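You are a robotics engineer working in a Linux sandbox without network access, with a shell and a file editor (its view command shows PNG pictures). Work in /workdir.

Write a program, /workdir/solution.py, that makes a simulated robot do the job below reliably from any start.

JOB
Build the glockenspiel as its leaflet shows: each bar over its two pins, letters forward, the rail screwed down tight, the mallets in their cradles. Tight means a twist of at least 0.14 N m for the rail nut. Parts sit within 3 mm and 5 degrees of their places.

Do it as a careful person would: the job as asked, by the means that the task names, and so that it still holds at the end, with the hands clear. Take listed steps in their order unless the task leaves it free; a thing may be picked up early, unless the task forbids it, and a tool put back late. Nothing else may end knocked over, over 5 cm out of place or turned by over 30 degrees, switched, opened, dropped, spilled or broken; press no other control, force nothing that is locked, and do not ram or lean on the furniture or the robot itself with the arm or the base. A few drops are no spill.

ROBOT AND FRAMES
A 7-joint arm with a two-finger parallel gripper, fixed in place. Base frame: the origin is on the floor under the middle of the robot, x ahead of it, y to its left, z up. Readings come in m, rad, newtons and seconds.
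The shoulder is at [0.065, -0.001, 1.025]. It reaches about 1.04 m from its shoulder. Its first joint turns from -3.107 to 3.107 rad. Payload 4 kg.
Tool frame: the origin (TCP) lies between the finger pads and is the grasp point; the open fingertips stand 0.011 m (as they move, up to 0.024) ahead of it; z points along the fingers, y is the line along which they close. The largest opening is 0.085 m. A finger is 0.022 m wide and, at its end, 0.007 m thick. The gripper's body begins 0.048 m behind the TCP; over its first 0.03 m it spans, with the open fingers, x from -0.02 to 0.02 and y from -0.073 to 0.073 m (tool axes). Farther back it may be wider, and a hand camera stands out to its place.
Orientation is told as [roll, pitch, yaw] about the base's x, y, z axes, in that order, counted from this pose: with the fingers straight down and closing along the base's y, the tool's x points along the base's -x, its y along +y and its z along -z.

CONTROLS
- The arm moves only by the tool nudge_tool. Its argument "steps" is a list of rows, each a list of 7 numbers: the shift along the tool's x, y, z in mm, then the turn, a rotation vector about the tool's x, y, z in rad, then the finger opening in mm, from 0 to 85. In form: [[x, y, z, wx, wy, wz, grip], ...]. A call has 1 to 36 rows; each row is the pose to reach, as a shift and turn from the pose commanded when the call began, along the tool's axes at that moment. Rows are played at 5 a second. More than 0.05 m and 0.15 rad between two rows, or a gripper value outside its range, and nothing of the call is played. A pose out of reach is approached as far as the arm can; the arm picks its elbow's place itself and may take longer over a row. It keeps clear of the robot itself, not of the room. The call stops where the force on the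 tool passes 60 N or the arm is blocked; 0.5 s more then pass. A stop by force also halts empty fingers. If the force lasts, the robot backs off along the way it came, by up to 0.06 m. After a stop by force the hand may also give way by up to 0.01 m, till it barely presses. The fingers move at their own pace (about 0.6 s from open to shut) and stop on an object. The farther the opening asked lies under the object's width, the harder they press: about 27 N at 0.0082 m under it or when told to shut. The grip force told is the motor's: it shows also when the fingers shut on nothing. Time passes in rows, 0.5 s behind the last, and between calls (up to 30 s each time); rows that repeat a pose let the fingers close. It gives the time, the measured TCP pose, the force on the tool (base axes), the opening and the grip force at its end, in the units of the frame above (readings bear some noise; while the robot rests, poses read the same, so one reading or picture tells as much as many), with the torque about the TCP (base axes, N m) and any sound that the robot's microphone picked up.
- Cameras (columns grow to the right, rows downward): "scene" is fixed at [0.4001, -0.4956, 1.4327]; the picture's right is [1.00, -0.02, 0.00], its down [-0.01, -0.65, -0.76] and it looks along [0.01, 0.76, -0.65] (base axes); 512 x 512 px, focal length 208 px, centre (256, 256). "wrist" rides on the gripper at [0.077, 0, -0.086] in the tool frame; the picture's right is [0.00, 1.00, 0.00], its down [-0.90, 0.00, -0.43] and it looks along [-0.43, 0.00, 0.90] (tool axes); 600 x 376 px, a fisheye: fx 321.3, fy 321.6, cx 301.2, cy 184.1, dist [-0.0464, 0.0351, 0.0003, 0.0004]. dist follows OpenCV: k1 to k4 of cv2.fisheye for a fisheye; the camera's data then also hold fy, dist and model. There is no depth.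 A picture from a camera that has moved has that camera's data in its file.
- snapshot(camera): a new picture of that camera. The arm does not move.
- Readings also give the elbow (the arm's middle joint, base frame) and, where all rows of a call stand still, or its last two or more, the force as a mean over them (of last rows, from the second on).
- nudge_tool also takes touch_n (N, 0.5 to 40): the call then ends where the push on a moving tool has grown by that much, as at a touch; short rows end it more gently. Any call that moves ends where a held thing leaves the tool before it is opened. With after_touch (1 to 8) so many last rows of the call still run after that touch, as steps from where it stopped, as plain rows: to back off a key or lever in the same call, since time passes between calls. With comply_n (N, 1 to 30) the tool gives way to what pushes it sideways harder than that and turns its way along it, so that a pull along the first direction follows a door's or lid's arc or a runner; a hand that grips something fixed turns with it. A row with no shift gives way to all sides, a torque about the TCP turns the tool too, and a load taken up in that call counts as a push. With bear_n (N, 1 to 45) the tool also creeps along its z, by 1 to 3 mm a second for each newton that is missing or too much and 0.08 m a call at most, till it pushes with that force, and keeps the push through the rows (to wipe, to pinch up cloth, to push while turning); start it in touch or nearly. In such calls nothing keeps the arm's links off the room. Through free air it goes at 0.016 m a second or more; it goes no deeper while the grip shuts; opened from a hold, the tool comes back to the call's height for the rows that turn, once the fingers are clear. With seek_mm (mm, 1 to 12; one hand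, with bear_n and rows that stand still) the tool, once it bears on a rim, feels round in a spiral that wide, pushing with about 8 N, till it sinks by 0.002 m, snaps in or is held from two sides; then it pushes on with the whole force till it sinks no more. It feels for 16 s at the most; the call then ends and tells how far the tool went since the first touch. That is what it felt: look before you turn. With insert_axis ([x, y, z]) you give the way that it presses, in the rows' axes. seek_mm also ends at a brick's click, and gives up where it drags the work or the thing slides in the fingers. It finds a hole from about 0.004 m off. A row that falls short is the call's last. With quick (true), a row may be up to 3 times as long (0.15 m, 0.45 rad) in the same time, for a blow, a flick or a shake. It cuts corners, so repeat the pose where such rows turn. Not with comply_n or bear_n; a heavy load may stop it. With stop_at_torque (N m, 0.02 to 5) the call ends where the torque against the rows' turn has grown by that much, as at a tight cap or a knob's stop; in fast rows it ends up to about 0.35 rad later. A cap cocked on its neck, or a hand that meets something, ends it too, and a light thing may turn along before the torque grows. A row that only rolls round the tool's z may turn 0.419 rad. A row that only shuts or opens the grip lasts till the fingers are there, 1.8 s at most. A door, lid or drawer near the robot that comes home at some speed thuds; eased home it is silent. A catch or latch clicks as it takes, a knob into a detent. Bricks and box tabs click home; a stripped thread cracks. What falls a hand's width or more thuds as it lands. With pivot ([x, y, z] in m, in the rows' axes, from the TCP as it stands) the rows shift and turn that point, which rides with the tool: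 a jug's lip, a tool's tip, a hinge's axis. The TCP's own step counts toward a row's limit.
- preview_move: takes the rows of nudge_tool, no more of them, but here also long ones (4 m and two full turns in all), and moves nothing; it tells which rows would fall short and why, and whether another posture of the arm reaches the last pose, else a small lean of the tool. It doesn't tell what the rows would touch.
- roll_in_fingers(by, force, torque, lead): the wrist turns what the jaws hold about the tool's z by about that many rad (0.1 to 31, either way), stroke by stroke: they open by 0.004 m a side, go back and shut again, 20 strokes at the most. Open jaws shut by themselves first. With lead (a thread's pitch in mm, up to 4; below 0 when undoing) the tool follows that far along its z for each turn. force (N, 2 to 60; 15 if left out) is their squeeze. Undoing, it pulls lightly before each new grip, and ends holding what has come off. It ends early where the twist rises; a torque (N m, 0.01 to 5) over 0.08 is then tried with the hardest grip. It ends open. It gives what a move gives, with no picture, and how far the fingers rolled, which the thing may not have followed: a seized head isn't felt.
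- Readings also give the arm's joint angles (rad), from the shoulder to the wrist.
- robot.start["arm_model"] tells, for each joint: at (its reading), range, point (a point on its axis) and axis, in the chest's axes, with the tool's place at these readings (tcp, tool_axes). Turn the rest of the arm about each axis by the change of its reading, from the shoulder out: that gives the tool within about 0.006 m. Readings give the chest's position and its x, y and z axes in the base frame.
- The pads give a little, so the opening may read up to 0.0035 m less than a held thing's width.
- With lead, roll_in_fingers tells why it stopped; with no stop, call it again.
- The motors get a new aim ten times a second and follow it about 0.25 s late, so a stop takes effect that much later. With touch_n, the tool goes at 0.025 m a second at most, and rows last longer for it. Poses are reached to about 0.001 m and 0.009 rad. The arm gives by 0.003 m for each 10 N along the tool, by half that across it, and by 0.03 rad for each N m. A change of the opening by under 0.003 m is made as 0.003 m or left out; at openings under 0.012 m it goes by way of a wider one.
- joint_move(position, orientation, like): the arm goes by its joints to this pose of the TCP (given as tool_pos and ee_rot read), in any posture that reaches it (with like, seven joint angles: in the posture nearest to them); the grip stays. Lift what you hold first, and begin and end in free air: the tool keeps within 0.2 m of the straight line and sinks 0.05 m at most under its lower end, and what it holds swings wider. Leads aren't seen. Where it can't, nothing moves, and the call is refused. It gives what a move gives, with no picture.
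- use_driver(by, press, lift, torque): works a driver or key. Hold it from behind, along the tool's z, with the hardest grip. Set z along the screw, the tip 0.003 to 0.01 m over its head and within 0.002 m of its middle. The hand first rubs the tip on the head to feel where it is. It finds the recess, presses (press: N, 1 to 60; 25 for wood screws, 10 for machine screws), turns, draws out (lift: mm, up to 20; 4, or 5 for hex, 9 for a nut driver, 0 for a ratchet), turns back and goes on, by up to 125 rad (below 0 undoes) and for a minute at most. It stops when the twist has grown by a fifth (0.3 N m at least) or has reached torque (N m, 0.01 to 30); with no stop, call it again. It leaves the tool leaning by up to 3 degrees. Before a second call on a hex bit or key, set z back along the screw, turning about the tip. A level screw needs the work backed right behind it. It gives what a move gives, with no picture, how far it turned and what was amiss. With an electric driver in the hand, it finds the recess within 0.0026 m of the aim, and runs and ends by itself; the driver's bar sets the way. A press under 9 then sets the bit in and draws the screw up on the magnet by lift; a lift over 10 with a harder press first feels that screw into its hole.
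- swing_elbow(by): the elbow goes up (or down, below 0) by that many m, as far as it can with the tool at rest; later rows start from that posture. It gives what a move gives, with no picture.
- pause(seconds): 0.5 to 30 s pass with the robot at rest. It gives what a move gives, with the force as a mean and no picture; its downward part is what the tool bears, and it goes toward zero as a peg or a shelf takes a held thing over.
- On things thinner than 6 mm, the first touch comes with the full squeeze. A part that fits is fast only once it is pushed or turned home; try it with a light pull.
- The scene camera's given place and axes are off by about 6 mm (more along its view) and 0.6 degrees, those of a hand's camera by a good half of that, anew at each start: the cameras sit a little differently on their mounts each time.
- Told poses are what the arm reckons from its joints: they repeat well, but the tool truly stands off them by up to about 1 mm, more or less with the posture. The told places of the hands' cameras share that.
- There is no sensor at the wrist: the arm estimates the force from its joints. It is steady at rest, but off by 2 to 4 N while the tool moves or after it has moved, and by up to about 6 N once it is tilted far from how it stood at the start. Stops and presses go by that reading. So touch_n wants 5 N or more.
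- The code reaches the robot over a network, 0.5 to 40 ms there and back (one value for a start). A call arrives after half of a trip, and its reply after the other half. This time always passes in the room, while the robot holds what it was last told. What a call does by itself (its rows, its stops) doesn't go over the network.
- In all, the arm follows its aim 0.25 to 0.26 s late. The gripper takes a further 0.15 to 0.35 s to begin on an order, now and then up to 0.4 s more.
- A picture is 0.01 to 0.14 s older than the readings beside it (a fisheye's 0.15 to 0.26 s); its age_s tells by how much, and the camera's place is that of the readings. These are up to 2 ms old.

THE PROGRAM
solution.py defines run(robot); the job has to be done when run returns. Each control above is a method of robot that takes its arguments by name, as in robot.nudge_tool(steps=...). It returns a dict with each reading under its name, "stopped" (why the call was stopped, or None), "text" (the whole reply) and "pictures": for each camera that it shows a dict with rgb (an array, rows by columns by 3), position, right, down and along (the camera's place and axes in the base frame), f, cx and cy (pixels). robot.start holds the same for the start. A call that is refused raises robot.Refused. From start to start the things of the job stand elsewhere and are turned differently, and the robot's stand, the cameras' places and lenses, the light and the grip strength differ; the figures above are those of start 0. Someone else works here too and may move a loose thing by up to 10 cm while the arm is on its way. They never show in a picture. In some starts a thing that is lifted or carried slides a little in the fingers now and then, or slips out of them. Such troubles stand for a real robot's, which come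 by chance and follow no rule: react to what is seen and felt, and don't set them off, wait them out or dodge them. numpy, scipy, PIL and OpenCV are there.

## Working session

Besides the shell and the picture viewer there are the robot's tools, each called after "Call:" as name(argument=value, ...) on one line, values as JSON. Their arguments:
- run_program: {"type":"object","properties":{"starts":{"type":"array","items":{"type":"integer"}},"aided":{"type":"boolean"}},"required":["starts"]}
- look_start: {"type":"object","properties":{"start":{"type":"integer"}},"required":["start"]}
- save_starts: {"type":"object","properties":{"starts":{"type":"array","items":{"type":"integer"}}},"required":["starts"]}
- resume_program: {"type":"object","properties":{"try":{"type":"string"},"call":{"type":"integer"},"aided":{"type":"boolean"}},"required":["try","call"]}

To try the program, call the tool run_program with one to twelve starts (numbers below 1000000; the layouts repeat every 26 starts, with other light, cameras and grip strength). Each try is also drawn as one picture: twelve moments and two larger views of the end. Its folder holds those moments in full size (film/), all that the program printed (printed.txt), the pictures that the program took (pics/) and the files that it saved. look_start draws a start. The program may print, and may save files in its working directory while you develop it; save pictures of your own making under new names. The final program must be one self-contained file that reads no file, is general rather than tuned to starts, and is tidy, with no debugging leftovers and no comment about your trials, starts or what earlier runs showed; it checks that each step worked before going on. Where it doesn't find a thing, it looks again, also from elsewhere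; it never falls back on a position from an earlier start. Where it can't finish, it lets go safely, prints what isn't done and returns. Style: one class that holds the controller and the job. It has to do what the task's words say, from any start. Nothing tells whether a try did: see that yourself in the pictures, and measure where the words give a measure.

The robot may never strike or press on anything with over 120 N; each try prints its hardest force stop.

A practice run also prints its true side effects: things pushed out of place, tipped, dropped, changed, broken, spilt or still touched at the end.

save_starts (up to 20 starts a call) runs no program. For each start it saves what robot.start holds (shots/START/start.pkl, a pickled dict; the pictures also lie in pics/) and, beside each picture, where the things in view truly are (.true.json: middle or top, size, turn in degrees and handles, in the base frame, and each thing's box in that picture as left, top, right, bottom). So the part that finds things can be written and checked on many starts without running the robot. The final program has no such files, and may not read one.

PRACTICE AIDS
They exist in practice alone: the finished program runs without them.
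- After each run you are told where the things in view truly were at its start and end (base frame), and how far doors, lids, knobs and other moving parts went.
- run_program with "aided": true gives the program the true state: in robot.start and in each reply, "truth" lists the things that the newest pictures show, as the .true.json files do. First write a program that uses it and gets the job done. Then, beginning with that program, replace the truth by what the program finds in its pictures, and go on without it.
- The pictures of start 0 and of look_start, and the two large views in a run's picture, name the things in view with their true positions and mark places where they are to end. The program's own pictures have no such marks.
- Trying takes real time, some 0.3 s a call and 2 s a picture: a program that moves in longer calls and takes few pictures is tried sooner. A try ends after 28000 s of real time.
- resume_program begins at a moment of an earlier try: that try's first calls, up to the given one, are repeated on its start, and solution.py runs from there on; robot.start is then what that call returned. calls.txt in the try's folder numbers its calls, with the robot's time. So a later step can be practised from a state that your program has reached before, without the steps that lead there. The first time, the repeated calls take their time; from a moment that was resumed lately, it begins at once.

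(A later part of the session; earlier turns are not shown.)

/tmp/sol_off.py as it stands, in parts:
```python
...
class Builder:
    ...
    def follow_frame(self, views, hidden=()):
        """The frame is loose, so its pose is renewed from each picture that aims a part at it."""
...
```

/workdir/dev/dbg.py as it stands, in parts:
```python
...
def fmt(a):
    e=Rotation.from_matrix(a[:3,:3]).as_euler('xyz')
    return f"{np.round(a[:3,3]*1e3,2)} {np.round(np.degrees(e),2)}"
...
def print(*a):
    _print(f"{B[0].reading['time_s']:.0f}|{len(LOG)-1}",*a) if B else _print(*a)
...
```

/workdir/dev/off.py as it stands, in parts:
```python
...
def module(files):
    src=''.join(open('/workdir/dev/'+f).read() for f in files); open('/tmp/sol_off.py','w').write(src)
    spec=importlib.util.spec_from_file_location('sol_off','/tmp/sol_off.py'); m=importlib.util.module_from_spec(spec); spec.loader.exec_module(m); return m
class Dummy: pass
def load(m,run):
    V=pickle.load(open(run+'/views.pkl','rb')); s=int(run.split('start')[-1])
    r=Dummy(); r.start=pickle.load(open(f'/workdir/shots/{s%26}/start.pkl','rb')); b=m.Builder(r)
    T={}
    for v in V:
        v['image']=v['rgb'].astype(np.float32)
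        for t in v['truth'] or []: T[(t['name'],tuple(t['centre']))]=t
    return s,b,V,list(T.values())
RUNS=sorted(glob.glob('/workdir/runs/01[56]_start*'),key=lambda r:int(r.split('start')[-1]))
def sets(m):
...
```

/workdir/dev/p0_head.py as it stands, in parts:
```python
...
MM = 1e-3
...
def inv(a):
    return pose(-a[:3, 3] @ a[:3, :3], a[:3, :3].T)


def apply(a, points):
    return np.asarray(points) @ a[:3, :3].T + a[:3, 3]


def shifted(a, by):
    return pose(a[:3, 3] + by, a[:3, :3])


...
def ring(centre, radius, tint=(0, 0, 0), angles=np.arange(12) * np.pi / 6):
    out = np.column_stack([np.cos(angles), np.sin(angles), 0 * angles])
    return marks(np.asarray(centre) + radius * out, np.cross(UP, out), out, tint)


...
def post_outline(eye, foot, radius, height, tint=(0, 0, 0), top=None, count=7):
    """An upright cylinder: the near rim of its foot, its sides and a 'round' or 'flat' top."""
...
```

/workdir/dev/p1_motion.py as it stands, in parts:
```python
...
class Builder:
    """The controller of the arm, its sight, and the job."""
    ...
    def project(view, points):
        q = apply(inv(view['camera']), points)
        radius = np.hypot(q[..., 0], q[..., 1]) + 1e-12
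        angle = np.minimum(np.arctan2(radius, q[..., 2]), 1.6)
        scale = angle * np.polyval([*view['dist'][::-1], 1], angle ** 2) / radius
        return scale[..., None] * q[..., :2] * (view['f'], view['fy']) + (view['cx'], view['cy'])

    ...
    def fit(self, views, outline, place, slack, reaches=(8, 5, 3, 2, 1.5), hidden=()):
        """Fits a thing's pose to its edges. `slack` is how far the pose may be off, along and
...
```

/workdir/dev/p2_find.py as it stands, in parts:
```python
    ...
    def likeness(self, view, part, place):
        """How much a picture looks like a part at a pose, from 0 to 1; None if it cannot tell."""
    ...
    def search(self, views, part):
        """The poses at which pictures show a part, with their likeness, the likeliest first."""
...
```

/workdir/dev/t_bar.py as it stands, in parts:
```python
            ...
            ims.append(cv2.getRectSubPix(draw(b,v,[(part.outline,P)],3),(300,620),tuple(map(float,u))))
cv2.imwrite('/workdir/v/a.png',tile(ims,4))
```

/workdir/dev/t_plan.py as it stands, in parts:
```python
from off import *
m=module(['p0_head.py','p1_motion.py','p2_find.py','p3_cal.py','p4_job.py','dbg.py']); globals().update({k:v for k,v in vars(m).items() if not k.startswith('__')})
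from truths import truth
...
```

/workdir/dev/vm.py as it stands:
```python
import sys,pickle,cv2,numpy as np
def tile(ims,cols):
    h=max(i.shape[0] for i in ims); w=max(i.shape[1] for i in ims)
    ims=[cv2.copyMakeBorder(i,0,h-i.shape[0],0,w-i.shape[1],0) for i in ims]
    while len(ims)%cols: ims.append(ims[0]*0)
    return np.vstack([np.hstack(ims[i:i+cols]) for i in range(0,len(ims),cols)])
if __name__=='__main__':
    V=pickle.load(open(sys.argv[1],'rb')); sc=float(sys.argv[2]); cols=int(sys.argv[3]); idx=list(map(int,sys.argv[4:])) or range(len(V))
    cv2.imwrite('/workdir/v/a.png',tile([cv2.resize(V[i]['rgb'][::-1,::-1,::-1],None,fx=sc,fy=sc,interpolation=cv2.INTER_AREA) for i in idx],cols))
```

Call:
run_program(starts=[2,5], aided=true)

```text
start 2: the program ran to its end; ended at 875 s after 427 calls; force stops 0; side effects: none; picture: runs/022_start2/film.png
truly, at the start (base frame, m): glockenspiel frame middle [0.464, 0.327, 0.756], turned -49.0 degrees; tone bar middle [0.189, 0.451, 0.742], turned -45.0 degrees; tone bar middle [0.647, -0.009, 0.742], turned -45.0 degrees; tone bar middle [0.536, 0.101, 0.742], turned -45.0 degrees; tone bar middle [0.116, 0.525, 0.742], turned -45.0 degrees; tone bar middle [0.573, 0.065, 0.742], turned -45.0 degrees; tone bar middle [0.226, 0.414, 0.742], turned -45.0 degrees; tone bar middle [0.61, 0.028, 0.742], turned -45.0 degrees; tone bar middle [0.153, 0.488, 0.742], turned -45.0 degrees; keeper rail middle [0.359, 0.207, 0.729], turned -46.0 degrees; mallet middle [0.302, 0.594, 0.744], turned -45.0 degrees; mallet middle [0.721, 0.172, 0.744], turned -45.0 degrees; rail nut middle [0.185, 0.585, 0.736], turned 146.0 degrees; rail nut middle [0.394, 0.114, 0.731], turned 77.0 degrees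; parts rest middle [0.214, 0.512, 0.738], turned -45.0 degrees; glockenspiel leaflet middle [0.637, 0.522, 0.858], turned -45.0 degrees
truly, at the end (base frame, m): glockenspiel frame middle [0.464, 0.327, 0.756], turned -49.0 degrees; tone bar middle [0.414, 0.427, 0.759], turned -49.0 degrees; tone bar middle [0.436, 0.405, 0.759], turned -50.0 degrees; tone bar middle [0.457, 0.382, 0.759], turned -49.0 degrees; tone bar middle [0.478, 0.36, 0.759], turned -50.0 degrees; tone bar middle [0.5, 0.337, 0.759], turned -49.0 degrees; tone bar middle [0.521, 0.315, 0.759], turned -49.0 degrees; tone bar middle [0.543, 0.293, 0.759], turned -50.0 degrees; tone bar middle [0.563, 0.269, 0.759], turned -50.0 degrees; keeper rail middle [0.515, 0.371, 0.772], turned 130.0 degrees; mallet middle [0.397, 0.265, 0.751], turned -50.0 degrees; mallet middle [0.417, 0.281, 0.751], turned -49.0 degrees; rail nut middle [0.42, 0.482, 0.782], turned 105.0 degrees; rail nut middle [0.61, 0.26, 0.782], turned 58.0 degrees; parts rest middle [0.634, 0.089, 0.738], turned -45.0 degrees; glockenspiel leaflet middle [0.637, 0.522, 0.858], turned -45.0 degrees
truly, parts that move: c six piano key turns from 0 (shut) to 3 (open) degrees: -0 at the start, -0 to -0 on the way, -0 at the end; a sharp five piano key turns from 0 (shut) to 3 (open) degrees: -0 at the start, -0 to -0 on the way, -0 at the end; d sharp five piano key turns from 0 (shut) to 3 (open) degrees: -0 at the start, -0 to -0 on the way, -0 at the end; b five piano key turns from 0 (shut) to 3 (open) degrees: -0 at the start, -0 to -0 on the way, -0 at the end; g sharp five piano key turns from 0 (shut) to 3 (open) degrees: -0 at the start, -0 to -0 on the way, -0 at the end
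   0.08] -0.2
831|76    hold [-0.06 -0.18 -0.23] [0.01 2.17 0.44] 0.9 1
831|76    frame [ 0.35 -1.04 -0.16] [0.01 0.   0.13] 0.93
832|77    hold [-0.01  0.03  0.01] [ 0.   -0.01 -0.03] 0.99 1
832|77    frame [0.15 0.67 0.12] [ 0.   -0.01 -0.09] 0.91
835|77    sink 0.2 [ 0.52 -0.13  1.3 ] [0.11 0.09 0.04] 
844|79    frame [ 0.08 -0.21 -0.53] [ 0.02 -0.16  0.16] 0.9
844|79    sits [ 0.49 -0.43  1.63] [0.   0.44 0.21] 0.58
848|80 front mallet seen [-311.67   50.77   22.  ] [0.   0.   4.18] 0.696875 tool [-271.93   54.31   70.32] [179.89   0.4    4.24] 0.02
853|80    gripped 0.0068 26.7 [-0.1  -0.23  0.12] [-0.29  0.    0.  ] -0.1
859|81    hold [-0.34 -0.21 -0.29] [0.   1.92 0.16] 0.96 1
859|81    frame [-0.12  0.15 -0.01] [ 0.   -0.   -0.01] 0.84
861|82    hold [ 0.   -0.02 -0.25] [-0.   -0.06  0.01] 0.99 1
861|82    frame [ 0.02 -0.28  0.34] [-0.   -0.   -0.13] 0.9
864|82    sink 0.9 [ 0.05 -0.15  2.01] [-0.11  0.15  0.13] 
872|84    frame [ 0.09 -0.04 -0.41] [-0.01 -0.08  0.05] 0.99
872|84    sits [-0.01  0.14  1.8 ] [-0.    0.44 -0.04] 0.57
875|84 The glockenspiel is built.
cpu 34
.
.
.
.
.
.
.
.
.
.
.
.
.
.
.
.
.
.
.
.
.
.
.
.
.
.
.
.
.
.
.
.
.
.
.
.
.
.
.
.
.
.
.
.
.
.
.
.
.
.
.
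.
.
.
.
.
.
.
.
.
.
.
.
.
.
.
.
.
.
.
.
.
.
.
.
.
.
.
.
.
.
.
.
.
.
.
.
.
.
.
.
.
.
.
.
.
.
.
.
.
.
.
.
.
.
.
.
.
.
.
.
.
.
.
.
.
.
.
.
.
.
.
.
.
.
.
.
.
.
.
.
.
.
.
.
.
.
.
.
.
.
.
.
.
.
.
.
.
.
.
.
.
.
.
.
.
.
.
.
.
.
.
.
.
.
.
.
.
.
.
.
.
.
.
.
.
.
.
.
.
.
.
.
.
.
.
.
.
.
.
.
.
.
.
.
.
.
.
.
.
.
.
.
.
.
.
.
.
.
.
.
.
.
.
.
.
.
.
.
.
.
.
.
.
.
.
.
.
.
.
.
.
.
.
.
.
.
.
.
.
.
.
.
.
.
.
.
.
.
.
.
.
.
.
.
.
.
.
.
.
.
.
.
.
.
.
.
.
.
.
.
.
.
.
.
.
.
.
.
.
.
.
.
.
.
.
.
.
.
.
.
.
.
.
.
.
.
.
.
.
.
.
.
.
.
.
.
.
.
.
.
.
.
.
.
.
.
.
.
.
.
.
.
.
.
.
.
.
.
.
.
.
.
.
.
.
.
.
.
.
.
.
.
.
.
.
.
.
.
.
.
.
.
.
.
.
.
.
.
.
.
.
.
.
.
.
.
.
.
.
.
.
.
.
.
.
.
.
.
.
.
.
.
.
.
.
.
.
.
.
.
.
.
.
.
.
.
.
.
.
.
.
.
.
.
.
.
.
.
.
.
.
.
.
.
.
.
.
.
.
.
.
.
.
.
.
.
.
.
.
.
.
.
.
.
.
.
.
.
.
.
.
.
.
.
.
.
.
.
.
.
.
.
.
.
.
.
.
.
.
.
.
.
.
.
.
.
.
.
.
.
.
.
.
.
.
.
.
.
.
.
.
.
.
.
.
.
.
.
.
.
.
.
.
.
.
.
.
.
.
.
.
.
.
.
.
.
.
.
.
.
.
.
.
.
.
.
.
.
.
.
.
.
.
.
.
.
.
.
.
.
.
.
.
.
.
.
.
.
.
.
.
.
.
.
.
.
.
.
.
.
.
.
.
.
.
.
.
.
.
.
.
.
.
.
.
.
.
.
.
.
.
.
.
.
.
.
.
.
.
.
.
.
.
.
.
.
.
.
.
.
.
.
.
.
.
.
.
.
.
.
.
.
.
.
.
.
.
.
.
.
.
.
.
.
.
.
.
.
.
.
.
.
.
.
.
.
.
.
.
.
.
.
.
.
.
.
.
.
.
.
.
.
.
.
.
.
.
.
.
.
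.
.
.
.
.
.
.
.
.
.
.
.
.
.
.
.
.
.
.
.
.
.
.
.
.
.
.
.
.
.
.
.
.
.
.
.
.
.
.
.
.
.
.
.
.
.
.
.
.

start 5: the program ran to its end; ended at 380 s after 252 calls; force stops 0; side effects: none; picture: runs/022_start5/film.png
truly, at the start (base frame, m): glockenspiel frame middle [0.559, 0.364, 0.756], turned -45.0 degrees; tone bar middle [0.298, 0.502, 0.742], turned -47.0 degrees; tone bar middle [0.815, 0.044, 0.742], turned -46.0 degrees; tone bar middle [0.706, 0.156, 0.742], turned -46.0 degrees; tone bar middle [0.226, 0.578, 0.742], turned -47.0 degrees; tone bar middle [0.743, 0.119, 0.742], turned -46.0 degrees; tone bar middle [0.333, 0.464, 0.742], turned -47.0 degrees; tone bar middle [0.779, 0.082, 0.742], turned -46.0 degrees; tone bar middle [0.262, 0.54, 0.742], turned -47.0 degrees; keeper rail middle [0.427, 0.262, 0.729], turned 130.0 degrees; mallet middle [0.413, 0.643, 0.744], turned -47.0 degrees; mallet middle [0.893, 0.223, 0.744], turned -46.0 degrees; rail nut middle [0.315, 0.679, 0.736], turned 71.0 degrees; rail nut middle [0.772, 0.298, 0.731], turned 154.0 degrees; parts rest middle [0.804, 0.142, 0.738], turned -46.0 degrees
truly, at the end (base frame, m): glockenspiel frame middle [0.559, 0.364, 0.756], turned -45.0 degrees; tone bar middle [0.501, 0.459, 0.759], turned -45.0 degrees; tone bar middle [0.524, 0.439, 0.759], turned -45.0 degrees; tone bar middle [0.549, 0.419, 0.759], turned -45.0 degrees; tone bar middle [0.571, 0.397, 0.759], turned -44.0 degrees; tone bar middle [0.594, 0.377, 0.759], turned -46.0 degrees; tone bar middle [0.618, 0.356, 0.759], turned -44.0 degrees; tone bar middle [0.64, 0.336, 0.759], turned -45.0 degrees; tone bar middle [0.663, 0.315, 0.759], turned -45.0 degrees; keeper rail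 middle [0.607, 0.412, 0.772], turned -45.0 degrees; mallet middle [0.413, 0.643, 0.744], turned -47.0 degrees; mallet middle [0.893, 0.223, 0.744], turned -46.0 degrees; rail nut middle [0.315, 0.679, 0.736], turned 71.0 degrees; rail nut middle [0.772, 0.298, 0.731], turned 154.0 degrees; parts rest middle [0.323, 0.562, 0.738], turned -47.0 degrees
truly, parts that move: c six piano key turns from 0 (shut) to 3 (open) degrees: -0 at the start, -0 to -0 on the way, -0 at the end; a sharp five piano key turns from 0 (shut) to 3 (open) degrees: -0 at the start, -0 to -0 on the way, -0 at the end; b five piano key turns from 0 (shut) to 3 (open) degrees: -0 at the start, -0 to -0 on the way, -0 at the end; d sharp five piano key turns from 0 (shut) to 3 (open) degrees: -0 at the start, -0 to -0 on the way, -0 at the end
2  -0.36  0.17] 0.95
248|54 rail seen [ -21.53 -164.43    4.  ] [ -0.    -0.   175.17] 1.0 tool [  55.59 -171.27   59.14] [179.83   0.    -4.88] 0.031000000000000003
252|54    gripped 0.018 25.1 [0.53 0.06 0.17] [-0.17  0.    0.05] -0.1
263|55    hold [-0.11 -0.12  0.31] [-0.01 -0.23 -0.03] 0.86 1
263|55    frame [ 0.21  0.35 -0.24] [ 0.03 -0.04  0.08] 0.97
265|56    hold [ 0.06 -0.03  0.28] [-0.04 -0.   -0.02] 0.85 1
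265|56    frame [-0.04 -0.08 -0.14] [ 0.04 -0.03 -0.03] 0.98
274|56    rail t 273.8 tool [-78.73  67.39  79.34] [ 179.71    0.4  -179.74] F [0.4, 1.9, 0.4] T [-0.47, 0.23, 0.1] w 0.018 25.4  []
277|56    sink 0.3 [0.41 0.55 0.85] [ 0.14 -0.03  0.15] 
286|58    frame [-0.09  0.16 -0.09] [ 0.04 -0.08 -0.02] 0.92
286|58    sits [ 0.29  0.55 -1.36] [-0.11  0.61  0.11] 0.88
286|58 The rail: it does not sit in its place.
291|59 rail seen [ 0.58 67.91 47.45] [ 3.57 -0.19  0.09] 0.2 tool [-77.67  67.63 100.74] [-179.89   -0.4  -179.95] 0.031000000000000003
373|92 Stopped: the rail is not to be seen.
380|92 Not done: rail, left nut, right nut, rear mallet, front mallet.
cpu 46
.
.
.
.
.
.
.
.
.
.
.
.
.
.
.
.
.
.
.
.
.
.
.
.
.
.
.
.
.
.
.
.
.
.
.
.
.
.
.
.
.
.
.
.
.
.
.
.
.
.
.
.
.
.
.
.
.
.
.
.
.
.
.
.
.
.
.
.
.
.
.
.
.
.
.
.
.
.
.
.
.
.
.
.
.
.
.
.
.
.
.
.
.
.
.
.
.
.
.
.
.
.
.
.
.
.
.
.
.
.
.
.
.
.
.
.
.
.
.
.
.
.
.
.
.
.
.
.
.
.
.
.
.
.
.
.
.
.
.
.
.
.
.
.
.
.
.
.
.
.
.
.
.
.
.
.
.
.
.
.
.
.
.
.
.
.
.
.
.
.
.
.
.
.
.
.
.
.
.
.
.
.
.
.
.
.
.
.
.
.
.
.
.
.
.
.
.
.
.
.
.
.
.
.
.
.
.
.
.
.
.
.
.
.
.
.
.
.
.
.
.
.
.
.
.
.
.
.
.
.
.
.
.
.
.
.
.
.
.
.
.
.
.
.
.
.
.
.
.
.
.
.
.
.
.
.
.
.
.
.
.
.
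.
.
.
.
.
.
.
.
.
.
.
.
.
.
.
.
.
.
.
.
.
.
.
.
.
.
.
.
.
.
.
.
.
.
.
.
.
.
.
.
.
.
.
.
.
.
.
.
.
.
.
.
.
.
.
.
.
.
.
.
.
.
.
.
.
.
.
.
.
.
.
.
.
.
.
.
.
.
.
.
.
.
.
.
.
.
.
.
.
.
.
.
.
.
.
.
.
.
.
.
.
.
.
.
.
.
.
.
.
.
.
.
.
.
.
.
.
.
.
.
.
.
.
.
.
.
.
.
.
.
.
.
.
.
.
.
.
.
.
.
.
.
.
.
.
.
.
.
.
.
.
.
.
.
.
.
.
.
.
.
.
.
.
.
.
.
.
.
.
.
.
.
.
.
.
.
.
.
.
.
.
.
.
.
.
.
.
.
.
.
.
.
.
.
.
.
.
.
.
.
.
.
.
.
.
.
.
.
.
.
.
.
.
.
.
.
.
.
.
.
.
.
.
.
.
.
.
.
.
.
.
.
.
.
.
.
.
.
.
.
.
.
.
.
.
.
.
.
.
.
.
.
.
.
.
.
.
.
.
.
.
.
.
.
.
.
.
.
.
.
.
.
.
.
.
.
.
.
.
.
.
.
.
.
.
.
.
.
.
.
.
.
.
.
.
.
.
.
.
.
.
.
.
.
.
.
.
.
.
.
.
.
.
.
.
.
.
.
.
.
.
.
.
.
.
.
.
.
.
.
.
.
.
.
.
.
.
.
.
.
.
.
.
.
.
.
.
.
.
.
.
.
.
.
.
.
.
.
.
.
.
.
.
.
.
.
.
.
.
.
.
.
.
.
.
.
.
.
.
.
.
.
.
.
.
.
.
.
.
.
.
.
.
.
.
.
.
.
.
.
.
.
.
.
.
.
.
.
.
.
.
.
.
.
.
.
.
.
.
.
.
.
.
.
.
.
.
.
.
.
.
.
.
.
.
.
.
.
```

```bash
cd /workdir/dev && sed -i "s/_print('\.\\\\n'\*700)/_print('='*2000); _print([p.name for p in B[0].kit if not p.done])/" dbg.py && tail -1 dbg.py && cat > lg.py <<'E'
import pickle,glob,hashlib,cv2,numpy as np,sys,os
from off import module,Dummy
def load(m,run):
    run=glob.glob('/workdir/runs/'+run)[0]; L=pickle.load(open(run+'/log.pkl','rb')); s=int(run.split('start')[-1])
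    if not os.path.exists(run+'/md5.pkl'):
        pickle.dump({hashlib.md5(np.ascontiguousarray(cv2.imread(f)[...,::-1]).tobytes()).hexdigest():f for f in glob.glob(run+'/pics/*wrist.png')},open(run+'/md5.pkl','wb'))
    H=pickle.load(open(run+'/md5.pkl','rb'))
    class V(dict):
        def __missing__(self,k):
            if k=='image': self[k]=cv2.imread(H[self['md5']])[...,::-1].astype(np.float32); return self[k]
            raise KeyError(k)
    r=Dummy(); r.start=pickle.load(open(f'/workdir/shots/{s%26}/start.pkl','rb')); b=m.Builder(r)
    return b,[V(v) for v in L]
def restore(b,v):
    b.frame=v['frame']; b.trim=v['trim']; b.table=b.frame[2,3]; b.leaflet=v['leaflet']; b.held=v['held']; b.part=None
    for p in b.kit:
        p.pose=v['poses'][p.name]; p.done=p.name in v['done']
        if p.name==v['part']: b.part=p
def mod(): return module(['p0_head.py','p1_motion.py','p2_find.py','p3_cal.py','p4_job.py','dbg.py'])
if __name__=='__main__':
    from vm import tile
    m=mod(); b,L=load(m,sys.argv[1]); sc=float(sys.argv[2]); cols=int(sys.argv[3])
    ims=[]
    for i in map(int,sys.argv[4:]):
        im=cv2.resize((255*(L[i]['image'][...,::-1]/255)**0.7).astype(np.uint8),None,fx=sc,fy=sc,interpolation=cv2.INTER_AREA)
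        cv2.putText(im,f"{i} {L[i]['tags'][0]}",(5,15),0,0.5,(0,255,255)); ims.append(im)
    cv2.imwrite('/workdir/v/a.png',tile(ims,cols))
E
python - <<'E'
from lg import *
m=mod(); b,L=load(m,'022_start2')
print([(i,v['tags'][:2]) for i,v in enumerate(L)][52:])
print(L[75]['truth'])
E
grep -A45 "rail seen" ../runs/022_start2/printed.txt | cut -c1-170
```

```text
    finally: pickle.dump(LOG,open('log.pkl','wb')); _print('cpu',round(time.process_time())); _print('='*2000); _print([p.name for p in B[0].kit if not p.done])
[(52, ['look_at', 'views_of']), (53, ['look_at', 'views_of']), (54, ['look_at', 'approach']), (55, ['look_at', 'approach']), (56, ['approach', 'pick']), (57, ['aim_at_seat', 'put']), (58, ['aim_at_seat', 'put']), (59, ['install', '<module>']), (60, ['look_at', 'views_of']), (61, ['look_at', 'views_of']), (62, ['look_at', 'approach']), (63, ['look_at', 'approach']), (64, ['look_at', 'seek']), (65, ['look_at', 'seek']), (66, ['look_at', 'seek']), (67, ['look_at', 'approach']), (68, ['look_at', 'approach']), (69, ['approach', 'pick']), (70, ['aim_at_seat', 'put']), (71, ['aim_at_seat', 'put']), (72, ['install', '<module>']), (73, ['look_at', 'views_of']), (74, ['look_at', 'views_of']), (75, ['approach', 'pick']), (76, ['aim_at_seat', 'put']), (77, ['aim_at_seat', 'put']), (78, ['look_at', 'views_of']), (79, ['look_at', 'views_of']), (80, ['approach', 'pick']), (81, ['aim_at_seat', 'put']), (82, ['aim_at_seat', 'put']), (83, ['look_at', 'views_of']), (84, ['look_at', 'views_of'])]
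[{'name': 'glockenspiel frame', 'centre': [0.464, 0.327, 0.756], 'size': [0.32, 0.215, 0.062], 'yaw': -49.0, 'tilt': 0, 'foot_top_z': [0.725, 0.787]}, {'name': 'tone bar', 'centre': [0.414, 0.427, 0.759], 'size': [0.025, 0.15, 0.005], 'yaw': -49.0, 'tilt': 0, 'foot_top_z': [0.757, 0.762]}, {'name': 'tone bar', 'centre': [0.436, 0.405, 0.759], 'size': [0.025, 0.142, 0.005], 'yaw': -50.0, 'tilt': 0, 'foot_top_z': [0.757, 0.762]}, {'name': 'tone bar', 'centre': [0.457, 0.382, 0.759], 'size': [0.025, 0.134, 0.005], 'yaw': -49.0, 'tilt': 0, 'foot_top_z': [0.757, 0.762]}, {'name': 'tone bar', 'centre': [0.478, 0.36, 0.759], 'size': [0.025, 0.13, 0.005], 'yaw': -50.0, 'tilt': 0, 'foot_top_z': [0.757, 0.762]}, {'name': 'tone bar', 'centre': [0.5, 0.337, 0.759], 'size': [0.025, 0.123, 0.005], 'yaw': -49.0, 'tilt': 0, 'foot_top_z': [0.757, 0.762]}, {'name': 'tone bar', 'centre': [0.521, 0.315, 0.759], 'size': [0.025, 0.116, 0.005], 'yaw': -49.0, 'tilt': 0, 'foot_top_z': [0.757, 0.762]}, {'name': 'tone bar', 'centre': [0.543, 0.293, 0.759], 'size': [0.025, 0.109, 0.005], 'yaw': -50.0, 'tilt': 0, 'foot_top_z': [0.757, 0.762]}, {'name': 'tone bar', 'centre': [0.563, 0.269, 0.759], 'size': [0.025, 0.106, 0.005], 'yaw': -50.0, 'tilt': 0, 'foot_top_z': [0.757, 0.762]}, {'name': 'keeper rail', 'centre': [0.515, 0.371, 0.772], 'size': [0.316, 0.018, 0.008], 'yaw': 130.0, 'tilt': 0, 'foot_top_z': [0.768, 0.776]}, {'name': 'mallet', 'centre': [0.302, 0.594, 0.744], 'size': [0.207, 0.019, 0.019], 'yaw': -45.0, 'tilt': 9, 'foot_top_z': [0.733, 0.755]}, {'name': 'mallet', 'centre': [0.721, 0.172, 0.744], 'size': [0.207, 0.019, 0.019], 'yaw': -45.0, 'tilt': 9, 'foot_top_z': [0.733, 0.755]}, {'name': 'parts rest', 'centre': [0.634, 0.089, 0.738], 'size': [0.2, 0.3, 0.026], 'yaw': -45.0, 'tilt':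 0, 'foot_top_z': [0.725, 0.751]}, {'name': 'patch lead', 'centre': [0.902, 0.038, 0.728], 'corners': [[0.858, 0.098, 0.727], [0.838, 0.078, 0.727], [0.952, -0.039, 0.731], [0.979, -0.012, 0.731]], 'top_z': 0.731}, {'name': 'patch lead', 'centre': [0.843, -0.022, 0.728], 'corners': [[0.798, 0.04, 0.727], [0.779, 0.023, 0.727], [0.892, -0.099, 0.731], [0.919, -0.072, 0.731]], 'top_z': 0.731}, {'name': 'patch lead', 'centre': [0.782, -0.082, 0.728], 'corners': [[0.742, -0.016, 0.727], [0.719, -0.038, 0.727], [0.832, -0.159, 0.731], [0.859, -0.132, 0.731]], 'top_z': 0.731}]
233|49 rail seen [  22.59 -158.1     4.  ] [   0.     -0.   -176.76] 0.9975124378109452 tool [ -55.11 -162.11   58.42] [ 179.77   -0.11 -176.75] 0.031000000000000003
237|49    gripped 0.0179 23.0 [-0.41  0.34  0.06] [ 0.23  0.11 -0.01] 0.1
248|50    hold [ 0.25 -0.03 -0.02] [-0.04 -0.01 -0.02] 0.86 1
248|50    frame [ 0.1   0.09 -0.21] [ 0.04 -0.01  0.  ] 0.95
250|51    hold [ 0.01 -0.03  0.15] [-0.    0.45  0.01] 0.92 1
250|51    frame [-0.19  0.13 -0.08] [ 0.03  0.   -0.08] 0.94
259|51    rail t 258.7 tool [78.65 67.7  80.32] [179.77   0.29  -0.2 ] F [-1.3, -0.2, -0.1] T [-0.04, -0.15, 0.03] w 0.0179 24.0  []
262|51    sink 0.1 [0.04 0.39 0.95] [-0.01  0.26 -0.16] 
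270|53    frame [ 0.2  -0.18 -0.31] [ 0.04 -0.07  0.06] 0.92
270|53    sits [0.59 0.5  1.13] [-0.01  0.28 -0.1 ] 0.9
285|56 left nut seen [-377.36  -43.73   11.  ] [ 0.   -0.   49.23] 1.0 tool [-377.23  -43.69   63.42] [-179.83   -0.11  124.37] 0.033
289|56    gripped 0.0221 26.3 [ 0.13 -0.18  0.34] [-0.15 -0.14 -0.15] -0.2
294|57    hold [ 0.08 -0.05  0.12] [ 3.04 -1.08 -0.03] 0.7 5
294|57    frame [-0.26  0.15 -0.36] [ 0.02 -0.01  0.05] 0.89
295|58    hold [0.05 0.21 0.08] [ 1.57 -0.19 -0.  ] 0.67 5
295|58    frame [ 0.74 -0.29 -0.38] [ 0.04 -0.02 -0.02] 0.91
300|58    sink 0.9 [0.18 0.28 7.86] [ 0.2   0.1  -0.18] 
303|59    frame [-0.18 -0.03 -0.81] [ 0.04 -0.02  0.03] 0.91
303|59    sits [ 0.02  0.01 -0.22] [-0.  0.  0.] 0.58
536|59    screw 2.2 6.2 [18, 18, 18, 18, 10, 18, 18, 18, 18, 18, 18, 18, 18, 18, 18, 18, 18, 14, 1, 2, 2]
543|61    frame [0.63 1.66 0.61] [0.07 0.02 0.16] 0.84
543|61    sits [0.   0.02 2.  ] [-0.  0.  0.] 0.69
571|69 right nut seen [  44.52 -174.56    6.  ] [ 0. -0. 49.] 0.8436253070831299 tool [  44.24 -174.78   58.02] [179.89  -0.11  79.17] 0.033
575|69    gripped 0.0208 23.6 [-0.61  0.01 -0.16] [-0.07 -0.11 -0.17] 0.3
580|70    hold [-0.06 -0.06  0.14] [ 1.62 -2.45 -0.02] 0.74 5
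580|70    frame [-0.88 -2.75 -0.69] [ 0.03  0.02 -0.11] 0.92
582|71    hold [0.17 0.01 0.12] [ 0.47 -1.1  -0.01] 0.74 5
582|71    frame [-0.    0.22 -0.65] [0.04 0.01 0.05] 0.9
586|71    sink 0.2 [0.44 0.65 7.18] [ 0.31  0.03 -0.08] 
590|72    frame [-0.08 -0.28 -0.88] [ 0.03  0.03 -0.03] 0.93
590|72    sits [-0.01  0.    0.52] [-0. -0. -0.] 0.58
810|72    screw 2.2 6.1 [18, 18, 18, 18, 18, 18, 18, 18, 18, 18, 18, 12, 18, 18, 18, 18, 18, 10, 4, 0]
817|74    frame [-0.86  1.3   0.46] [ 0.1  -0.01 -0.35] 0.7
817|74    sits [0.02 0.01 1.21] [-0.  0.  0.] 0.58
820|75 rear mallet seen [281.91  94.19  22.  ] [0.  0.  4.8] 0.7765624999999999 tool [322.89  94.7   69.92] [-171.41   -0.52    4.6 ] 0.02
825|75    gripped 0.0068 25.9 [0.11 0.1  0.21] [0.   0.   0.08] -0.2
831|76    hold [-0.06 -0.18 -0.23] [0.01 2.17 0.44] 0.9 1
831|76    frame [ 0.35 -1.04 -0.16] [0.01 0.   0.13] 0.93
832|77    hold [-0.01  0.03  0.01] [ 0.   -0.01 -0.03] 0.99 1
832|77    frame [0.15 0.67 0.12] [ 0.   -0.01 -0.09] 0.91
835|77    sink 0.2 [ 0.52 -0.13  1.3 ] [0.11 0.09 0.04] 
844|79    frame [ 0.08 -0.21 -0.53] [ 0.02 -0.16  0.16] 0.9
844|79    sits [ 0.49 -0.43  1.63] [0.   0.44 0.21] 0.58
848|80 front mallet seen [-311.67   50.77   22.  ] [0.   0.   4.18] 0.696875 tool [-271.93   54.31   70.32] [179.89   0.4    4.24] 0.02
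853|80    gripped 0.0068 26.7 [-0.1  -0.23  0.12] [-0.29  0.    0.  ] -0.1
859|81    hold [-0.34 -0.21 -0.29] [0.   1.92 0.16] 0.96 1
```

```bash
cd /workdir/dev && cat > t_ov.py <<'E'
from lg import *
from vm import tile
def crop(m,b,v,things,centre,half=50,scale=4):
    u=b.project(v,centre); x0,y0=int(u[0]-half),int(u[1]-half)
    im=cv2.getRectSubPix(v['image'],(2*half,2*half),(x0+half-.5,y0+half-.5))
    im=cv2.resize((255*(im[...,::-1]/255)**0.6).astype(np.uint8),None,fx=scale,fy=scale,interpolation=cv2.INTER_CUBIC)
    for outline,place in things:
        P=m.apply(place,outline(m.apply(m.inv(place),v['camera'][:3,3]))[:,:3])
        for u in b.project(v,P):
            u=(u-(x0,y0)+.5)*scale-.5
            if abs(u).max()<5000: cv2.circle(im,(int(u[0]*16),int(u[1]*16)),16,(0,255,0),-1,cv2.LINE_AA,4)
    return im
if __name__=='__main__':
    m=mod(); b,L=load(m,'022_start2'); ims=[]
    for i,name,how in ((56,'left nut','pose'),(57,'left nut','held'),(59,'left nut',6.5),(60,'left nut',0),(61,'left nut',0),(72,'right nut',6.5),(73,'right nut',0),(74,'right nut',0)):
        v=L[i]; restore(b,v); p=[p for p in b.kit if p.name==name][0]
        if how=='pose': place=p.pose
        elif how=='held': place=v['tool']@b.held
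        else: place=m.shifted(b.follow_frame([v])@p.seat,how*1e-3*m.UP)
        ims.append(crop(m,b,v,[(p.outline,place)],place[:3,3],40,4))
    cv2.imwrite('/workdir/v/a.png',tile(ims,4))
E
python t_ov.py
```

```text
   frame [-0.2  -0.04 -0.83] [ 0.04 -0.02  0.04] 0.87
   frame [1.15 1.29 0.01] [ 0.01 -0.01  0.11] 0.9
   frame [-0.11  1.39  0.07] [ 0.04 -0.01  0.13] 0.91
   frame [-0.13 -0.29 -0.97] [ 0.02  0.03 -0.01] 0.89
   frame [ 0.02  0.85 -0.28] [ 0.04 -0.   -0.2 ] 0.86
   frame [-1.73  1.02  0.03] [ 0.02  0.   -0.32] 0.81
```

View /workdir/v/a.png

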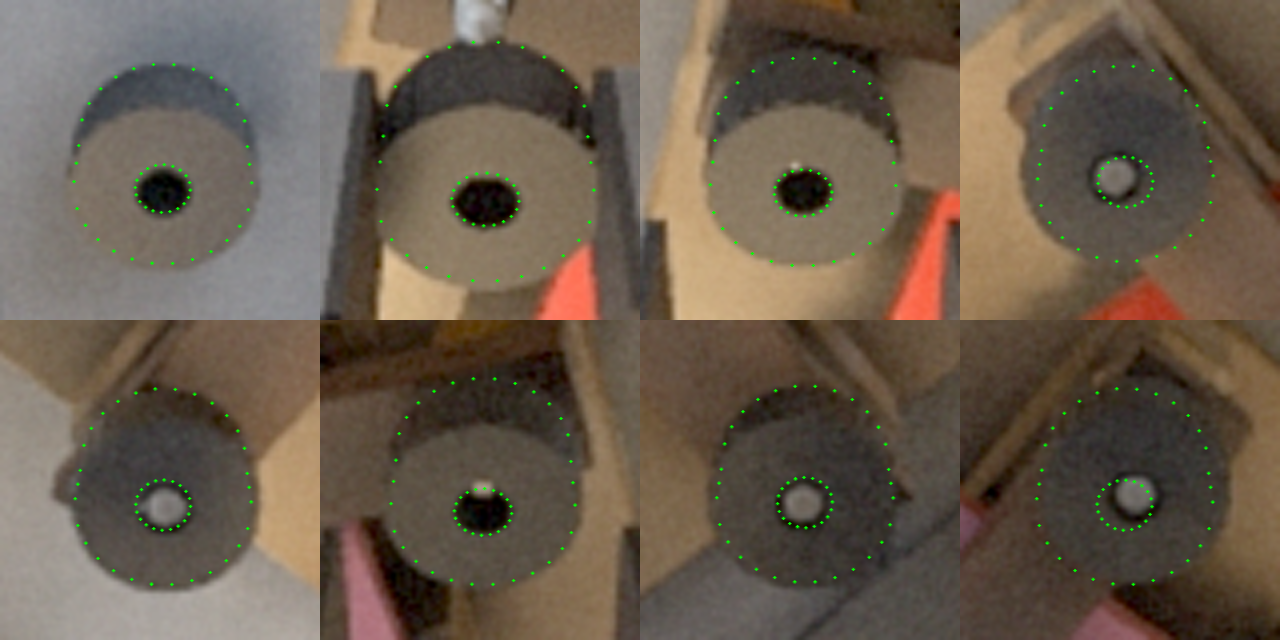

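```bash
cd /workdir/dev && cat > t1.py <<'E'
from lg import *
np.set_printoptions(suppress=True,precision=2,linewidth=200)
m=mod(); b,L=load(m,'022_start2'); MM=1e-3
def nut(eye,R,near):
    arc=np.arctan2(eye[1],eye[0])+np.linspace(-1.0,1.0,9)
    rows=[m.post_outline(eye,(0,0,-.006),R,.012,top='flat',count=14), m.ring((0,0,.006),m.NUT_BORE,(0.6,0.6,0.6),np.arange(20)*np.pi/10)]
    if near: rows.append(m.ring((0,0,.006),R,(0,0,0),arc))
    return np.vstack(rows)
for R,near in ((10.4,0),(10.6,0),(10.6,1),(10.75,1)):
    o=lambda e:nut(e,R*MM,near); print(R,near)
    for idx,name,h in (((60,61),'left nut',0),((73,74),'right nut',0),((54,55,56),'left nut',None),((67,68,69),'right nut',None)):
        restore(b,L[idx[-1]]); p=[p for p in b.kit if p.name==name][0]; V=[L[i] for i in idx]
        s=p.pose if h is None else b.frame@p.seat
        pl,sh=b.fit(V,o,s,(2,2,5,0,0,0),(10,7,5,3,2,1.5)); pl2,sh2=b.fit(V,o,s,(2,2,5,150,150,0),(10,7,5,3,2,1.5)); print('  ',name,m.fmt(m.inv(s)@pl),round(sh,2),'|',m.fmt(m.inv(s)@pl2),round(sh2,2))
    for i in (57,70):
        restore(b,L[i]); s=L[i]['tool']@b.held; pl,sh=b.fit([L[i]],o,s,(2,2,2,150,150,0)); print('   held',m.fmt(m.inv(s)@pl),round(sh,2))
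from off import sets
m2=mod()
for s,b,V,T in list(sets(m2))[:6]:
    p=b.kit[-1]
    for mark,pl in b.search(V,p)[:4]:
        if mark>0.6:
            W=[v for v in V if b.likeness(v,p,pl) is not None]; pl,sh=b.fit(W,p.outline,pl,(5,5,5,0,50,30),(6,4,3,2,1.5)); print(s,len(W),m.fmt(m.inv(b.frame)@pl),round(sh,2),[t['centre'][2] for t in T if t['name']=='mallet'][:2])
E
python t1.py
```

```text
10.4 0
   left nut [-0.35  0.64  0.37] [ 0. -0. -0.] 0.76 | [-0.34  0.94  0.37] [ 2.74 -0.33 -0.01] 0.69
   right nut [ 0.26 -0.09 -0.15] [ 0.  0. -0.] 0.63 | [ 0.24  0.08 -0.21] [2.08 0.7  0.02] 0.65
   left nut [0.17 0.25 1.03] [ 0. -0. -0.] 0.64 | [0.26 0.25 0.96] [ 1.79 -2.06 -0.03] 0.71
   right nut [0.29 0.28 0.73] [ 0. -0.  0.] 0.81 | [0.39 0.31 0.89] [ 0.67 -2.93 -0.03] 0.81
   held [0.79 2.74 4.4 ] [ 0.03  0.01 -0.  ] 0.93
   held [2.37 1.2  4.38] [-1.27  0.54 -0.01] 1.0
10.6 0
   left nut [-0.35  0.55  0.3 ] [-0.  0.  0.] 0.83 | [-0.35  0.69  0.37] [ 1.06  0.12 -0.01] 0.83
   right nut [ 0.31 -0.09  0.01] [ 0. -0. -0.] 0.78 | [ 0.35 -0.01 -0.03] [ 1.16 -0.38 -0.  ] 0.78
   left nut [0.1  0.11 0.82] [ 0. -0.  0.] 0.79 | [0.13 0.1  0.81] [ 0.47 -1.2  -0.01] 0.82
   right nut [0.23 0.24 0.62] [ 0. -0. -0.] 0.9 | [0.32 0.27 0.74] [ 0.72 -1.76 -0.01] 0.88
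   held [0.55 1.78 3.1 ] [-0.07 -0.    0.  ] 0.95
   held [1.52 0.76 3.13] [-0.84  0.58 -0.  ] 1.0
10.6 1
   left nut [-0.34  0.57  0.31] [-0.  0.  0.] 0.8 | [-0.34  0.65  0.35] [0.55 0.28 0.  ] 0.81
   right nut [ 0.29 -0.07 -0.04] [ 0. -0. -0.] 0.75 | [ 0.39 -0.1  -0.19] [ 0.07 -1.03  0.  ] 0.75
   left nut [0.12 0.13 0.78] [-0. -0.  0.] 0.7 | [0.13 0.1  0.74] [-0.35 -0.54  0.  ] 0.72
   right nut [0.25 0.25 0.6 ] [ 0. -0. -0.] 0.84 | [0.29 0.27 0.67] [ 0.48 -0.74 -0.  ] 0.81
   held [0.57 1.89 3.24] [-0.29  0.21 -0.  ] 0.96
   held [1.62 0.82 3.26] [-1.01  0.91 -0.01] 1.0
10.75 1
   left nut [-0.34  0.53  0.26] [-0.  0.  0.] 0.83 | [-0.36  0.55  0.28] [0.02 0.49 0.  ] 0.85
   right nut [ 0.27 -0.11  0.06] [-0. -0. -0.] 0.83 | [ 0.36 -0.12 -0.03] [ 0.24 -1.27  0.  ] 0.75
   left nut [0.1  0.05 0.71] [-0. -0.  0.] 0.85 | [0.1  0.02 0.69] [-0.81 -0.35  0.  ] 0.85
   right nut [0.24 0.23 0.58] [ 0. -0. -0.] 0.88 | [0.25 0.24 0.59] [ 0.09 -0.19 -0.  ] 0.88
   held [0.38 1.15 2.23] [-0.23  0.12 -0.  ] 0.96
   held [1.01 0.49 2.35] [-0.67  0.81 -0.  ] 1.0
26 3 [286.72  71.73  20.26] [ 0.   -0.29  4.48] 0.83 [0.744, 0.744]
26 3 [286.74  71.74  20.23] [ 0.   -0.31  4.47] 0.83 [0.744, 0.744]
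26 3 [286.78  71.74  20.29] [ 0.   -0.22  4.48] 0.83 [0.744, 0.744]
26 4 [-299.04   76.32   19.95] [ 0.    0.16 -0.76] 0.9 [0.744, 0.744]
27 3 [-296.31   93.9    18.07] [-0.   -0.23  1.89] 0.91 [0.744, 0.744]
27 3 [284.5  121.02  18.8 ] [-0.    0.08  0.21] 0.92 [0.744, 0.744]
28 3 [281.38  92.88  19.38] [-0.   -0.15  4.49] 0.91 [0.744, 0.744]
28 2 [-312.24   50.72   19.  ] [-0.   -0.31  3.95] 0.91 [0.744, 0.744]
31 4 [-304.56   95.58   18.78] [-0.   -0.13 -1.79] 0.8 [0.744, 0.744]
31 3 [332.85 135.97  18.97] [-0.    0.01 -0.92] 0.81 [0.744, 0.744]
32 3 [303.61  89.46  18.27] [0.   0.04 7.75] 0.91 [0.744, 0.744]
32 4 [-304.55   57.62   19.39] [0.   0.11 0.84] 0.94 [0.744, 0.744]
33 5 [-292.24  109.8    19.61] [ 0.   -0.23  0.94] 0.86 [0.744, 0.744]
33 3 [341.53  76.99  18.85] [ -0.    -0.4  -14.12] 0.79 [0.744, 0.744]
```

```bash
cd /workdir/dev && python - <<'E'
s=open('t1.py').read()
s=s[:s.index('from off import sets')].replace("((10.4,0),(10.6,0),(10.6,1),(10.75,1))","((10.9,1),(11.05,1),(11.2,1))")
s+="""
print([t for t in L[55]['truth'] if t['name']=='rail nut'])
"""
open('t1.py','w').write(s)
E
python t1.py
```

```text
10.9 1
   left nut [-0.33  0.53  0.21] [-0.  0.  0.] 0.83 | [-0.35  0.63  0.2 ] [0.84 0.33 0.  ] 0.82
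   right nut [ 0.27 -0.15  0.12] [-0. -0.  0.] 0.86 | [ 0.33 -0.18  0.08] [-0.16 -0.93  0.  ] 0.83
   left nut [0.06 0.   0.72] [-0. -0.  0.] 0.9 | [ 0.07 -0.04  0.69] [-0.73 -0.35  0.  ] 0.9
   right nut [0.22 0.21 0.55] [ 0.  0. -0.] 0.92 | [0.22 0.22 0.54] [ 0.16  0.1  -0.  ] 0.92
   held [0.17 0.32 1.12] [-0.13  0.06 -0.  ] 0.96
   held [0.4  0.17 1.44] [-0.38  0.7  -0.  ] 1.0
11.05 1
   left nut [-0.31  0.49  0.04] [-0. -0. -0.] 0.86 | [-0.41  0.84  0.13] [2.75 0.69 0.01] 0.8
   right nut [ 0.26 -0.16  0.08] [-0.  0.  0.] 0.83 | [ 0.34 -0.29  0.08] [-1.25 -0.35 -0.  ] 0.81
   left nut [ 0.   -0.05  0.63] [-0. -0.  0.] 0.9 | [ 0.02 -0.08  0.62] [-0.33 -0.33  0.  ] 0.9
   right nut [0.18 0.17 0.47] [ 0.  0. -0.] 0.93 | [0.17 0.17 0.45] [ 0.23  0.02 -0.  ] 0.92
   held [-0.02 -0.46  0.08] [-0.04 -0.12  0.  ] 0.96
   held [-0.19 -0.15  0.56] [-0.   0.6 -0. ] 1.0
11.2 1
   left nut [-0.28  0.49 -0.2 ] [-0. -0. -0.] 0.78 | [-0.48  0.97  0.07] [4.5  1.52 0.06] 0.76
   right nut [ 0.28 -0.21 -0.  ] [-0.  0.  0.] 0.79 | [ 0.63 -0.36 -0.21] [-2.42 -3.13  0.05] 0.77
   left nut [-0.06 -0.09  0.53] [ 0. -0. -0.] 0.87 | [-0.05 -0.09  0.53] [ 0.14 -0.08 -0.  ] 0.88
   right nut [0.13 0.15 0.41] [-0.  0. -0.] 0.91 | [0.13 0.15 0.43] [ 0.08 -0.01  0.  ] 0.91
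   held [-0.2  -1.2  -0.92] [ 0.02 -0.27 -0.  ] 0.96
   held [-0.83 -0.5  -0.4 ] [0.23 0.53 0.  ] 1.0
[{'name': 'rail nut', 'centre': [0.185, 0.585, 0.736], 'size': [0.02, 0.02, 0.012], 'yaw': 146.0, 'tilt': 0, 'foot_top_z': [0.73, 0.742]}]
```

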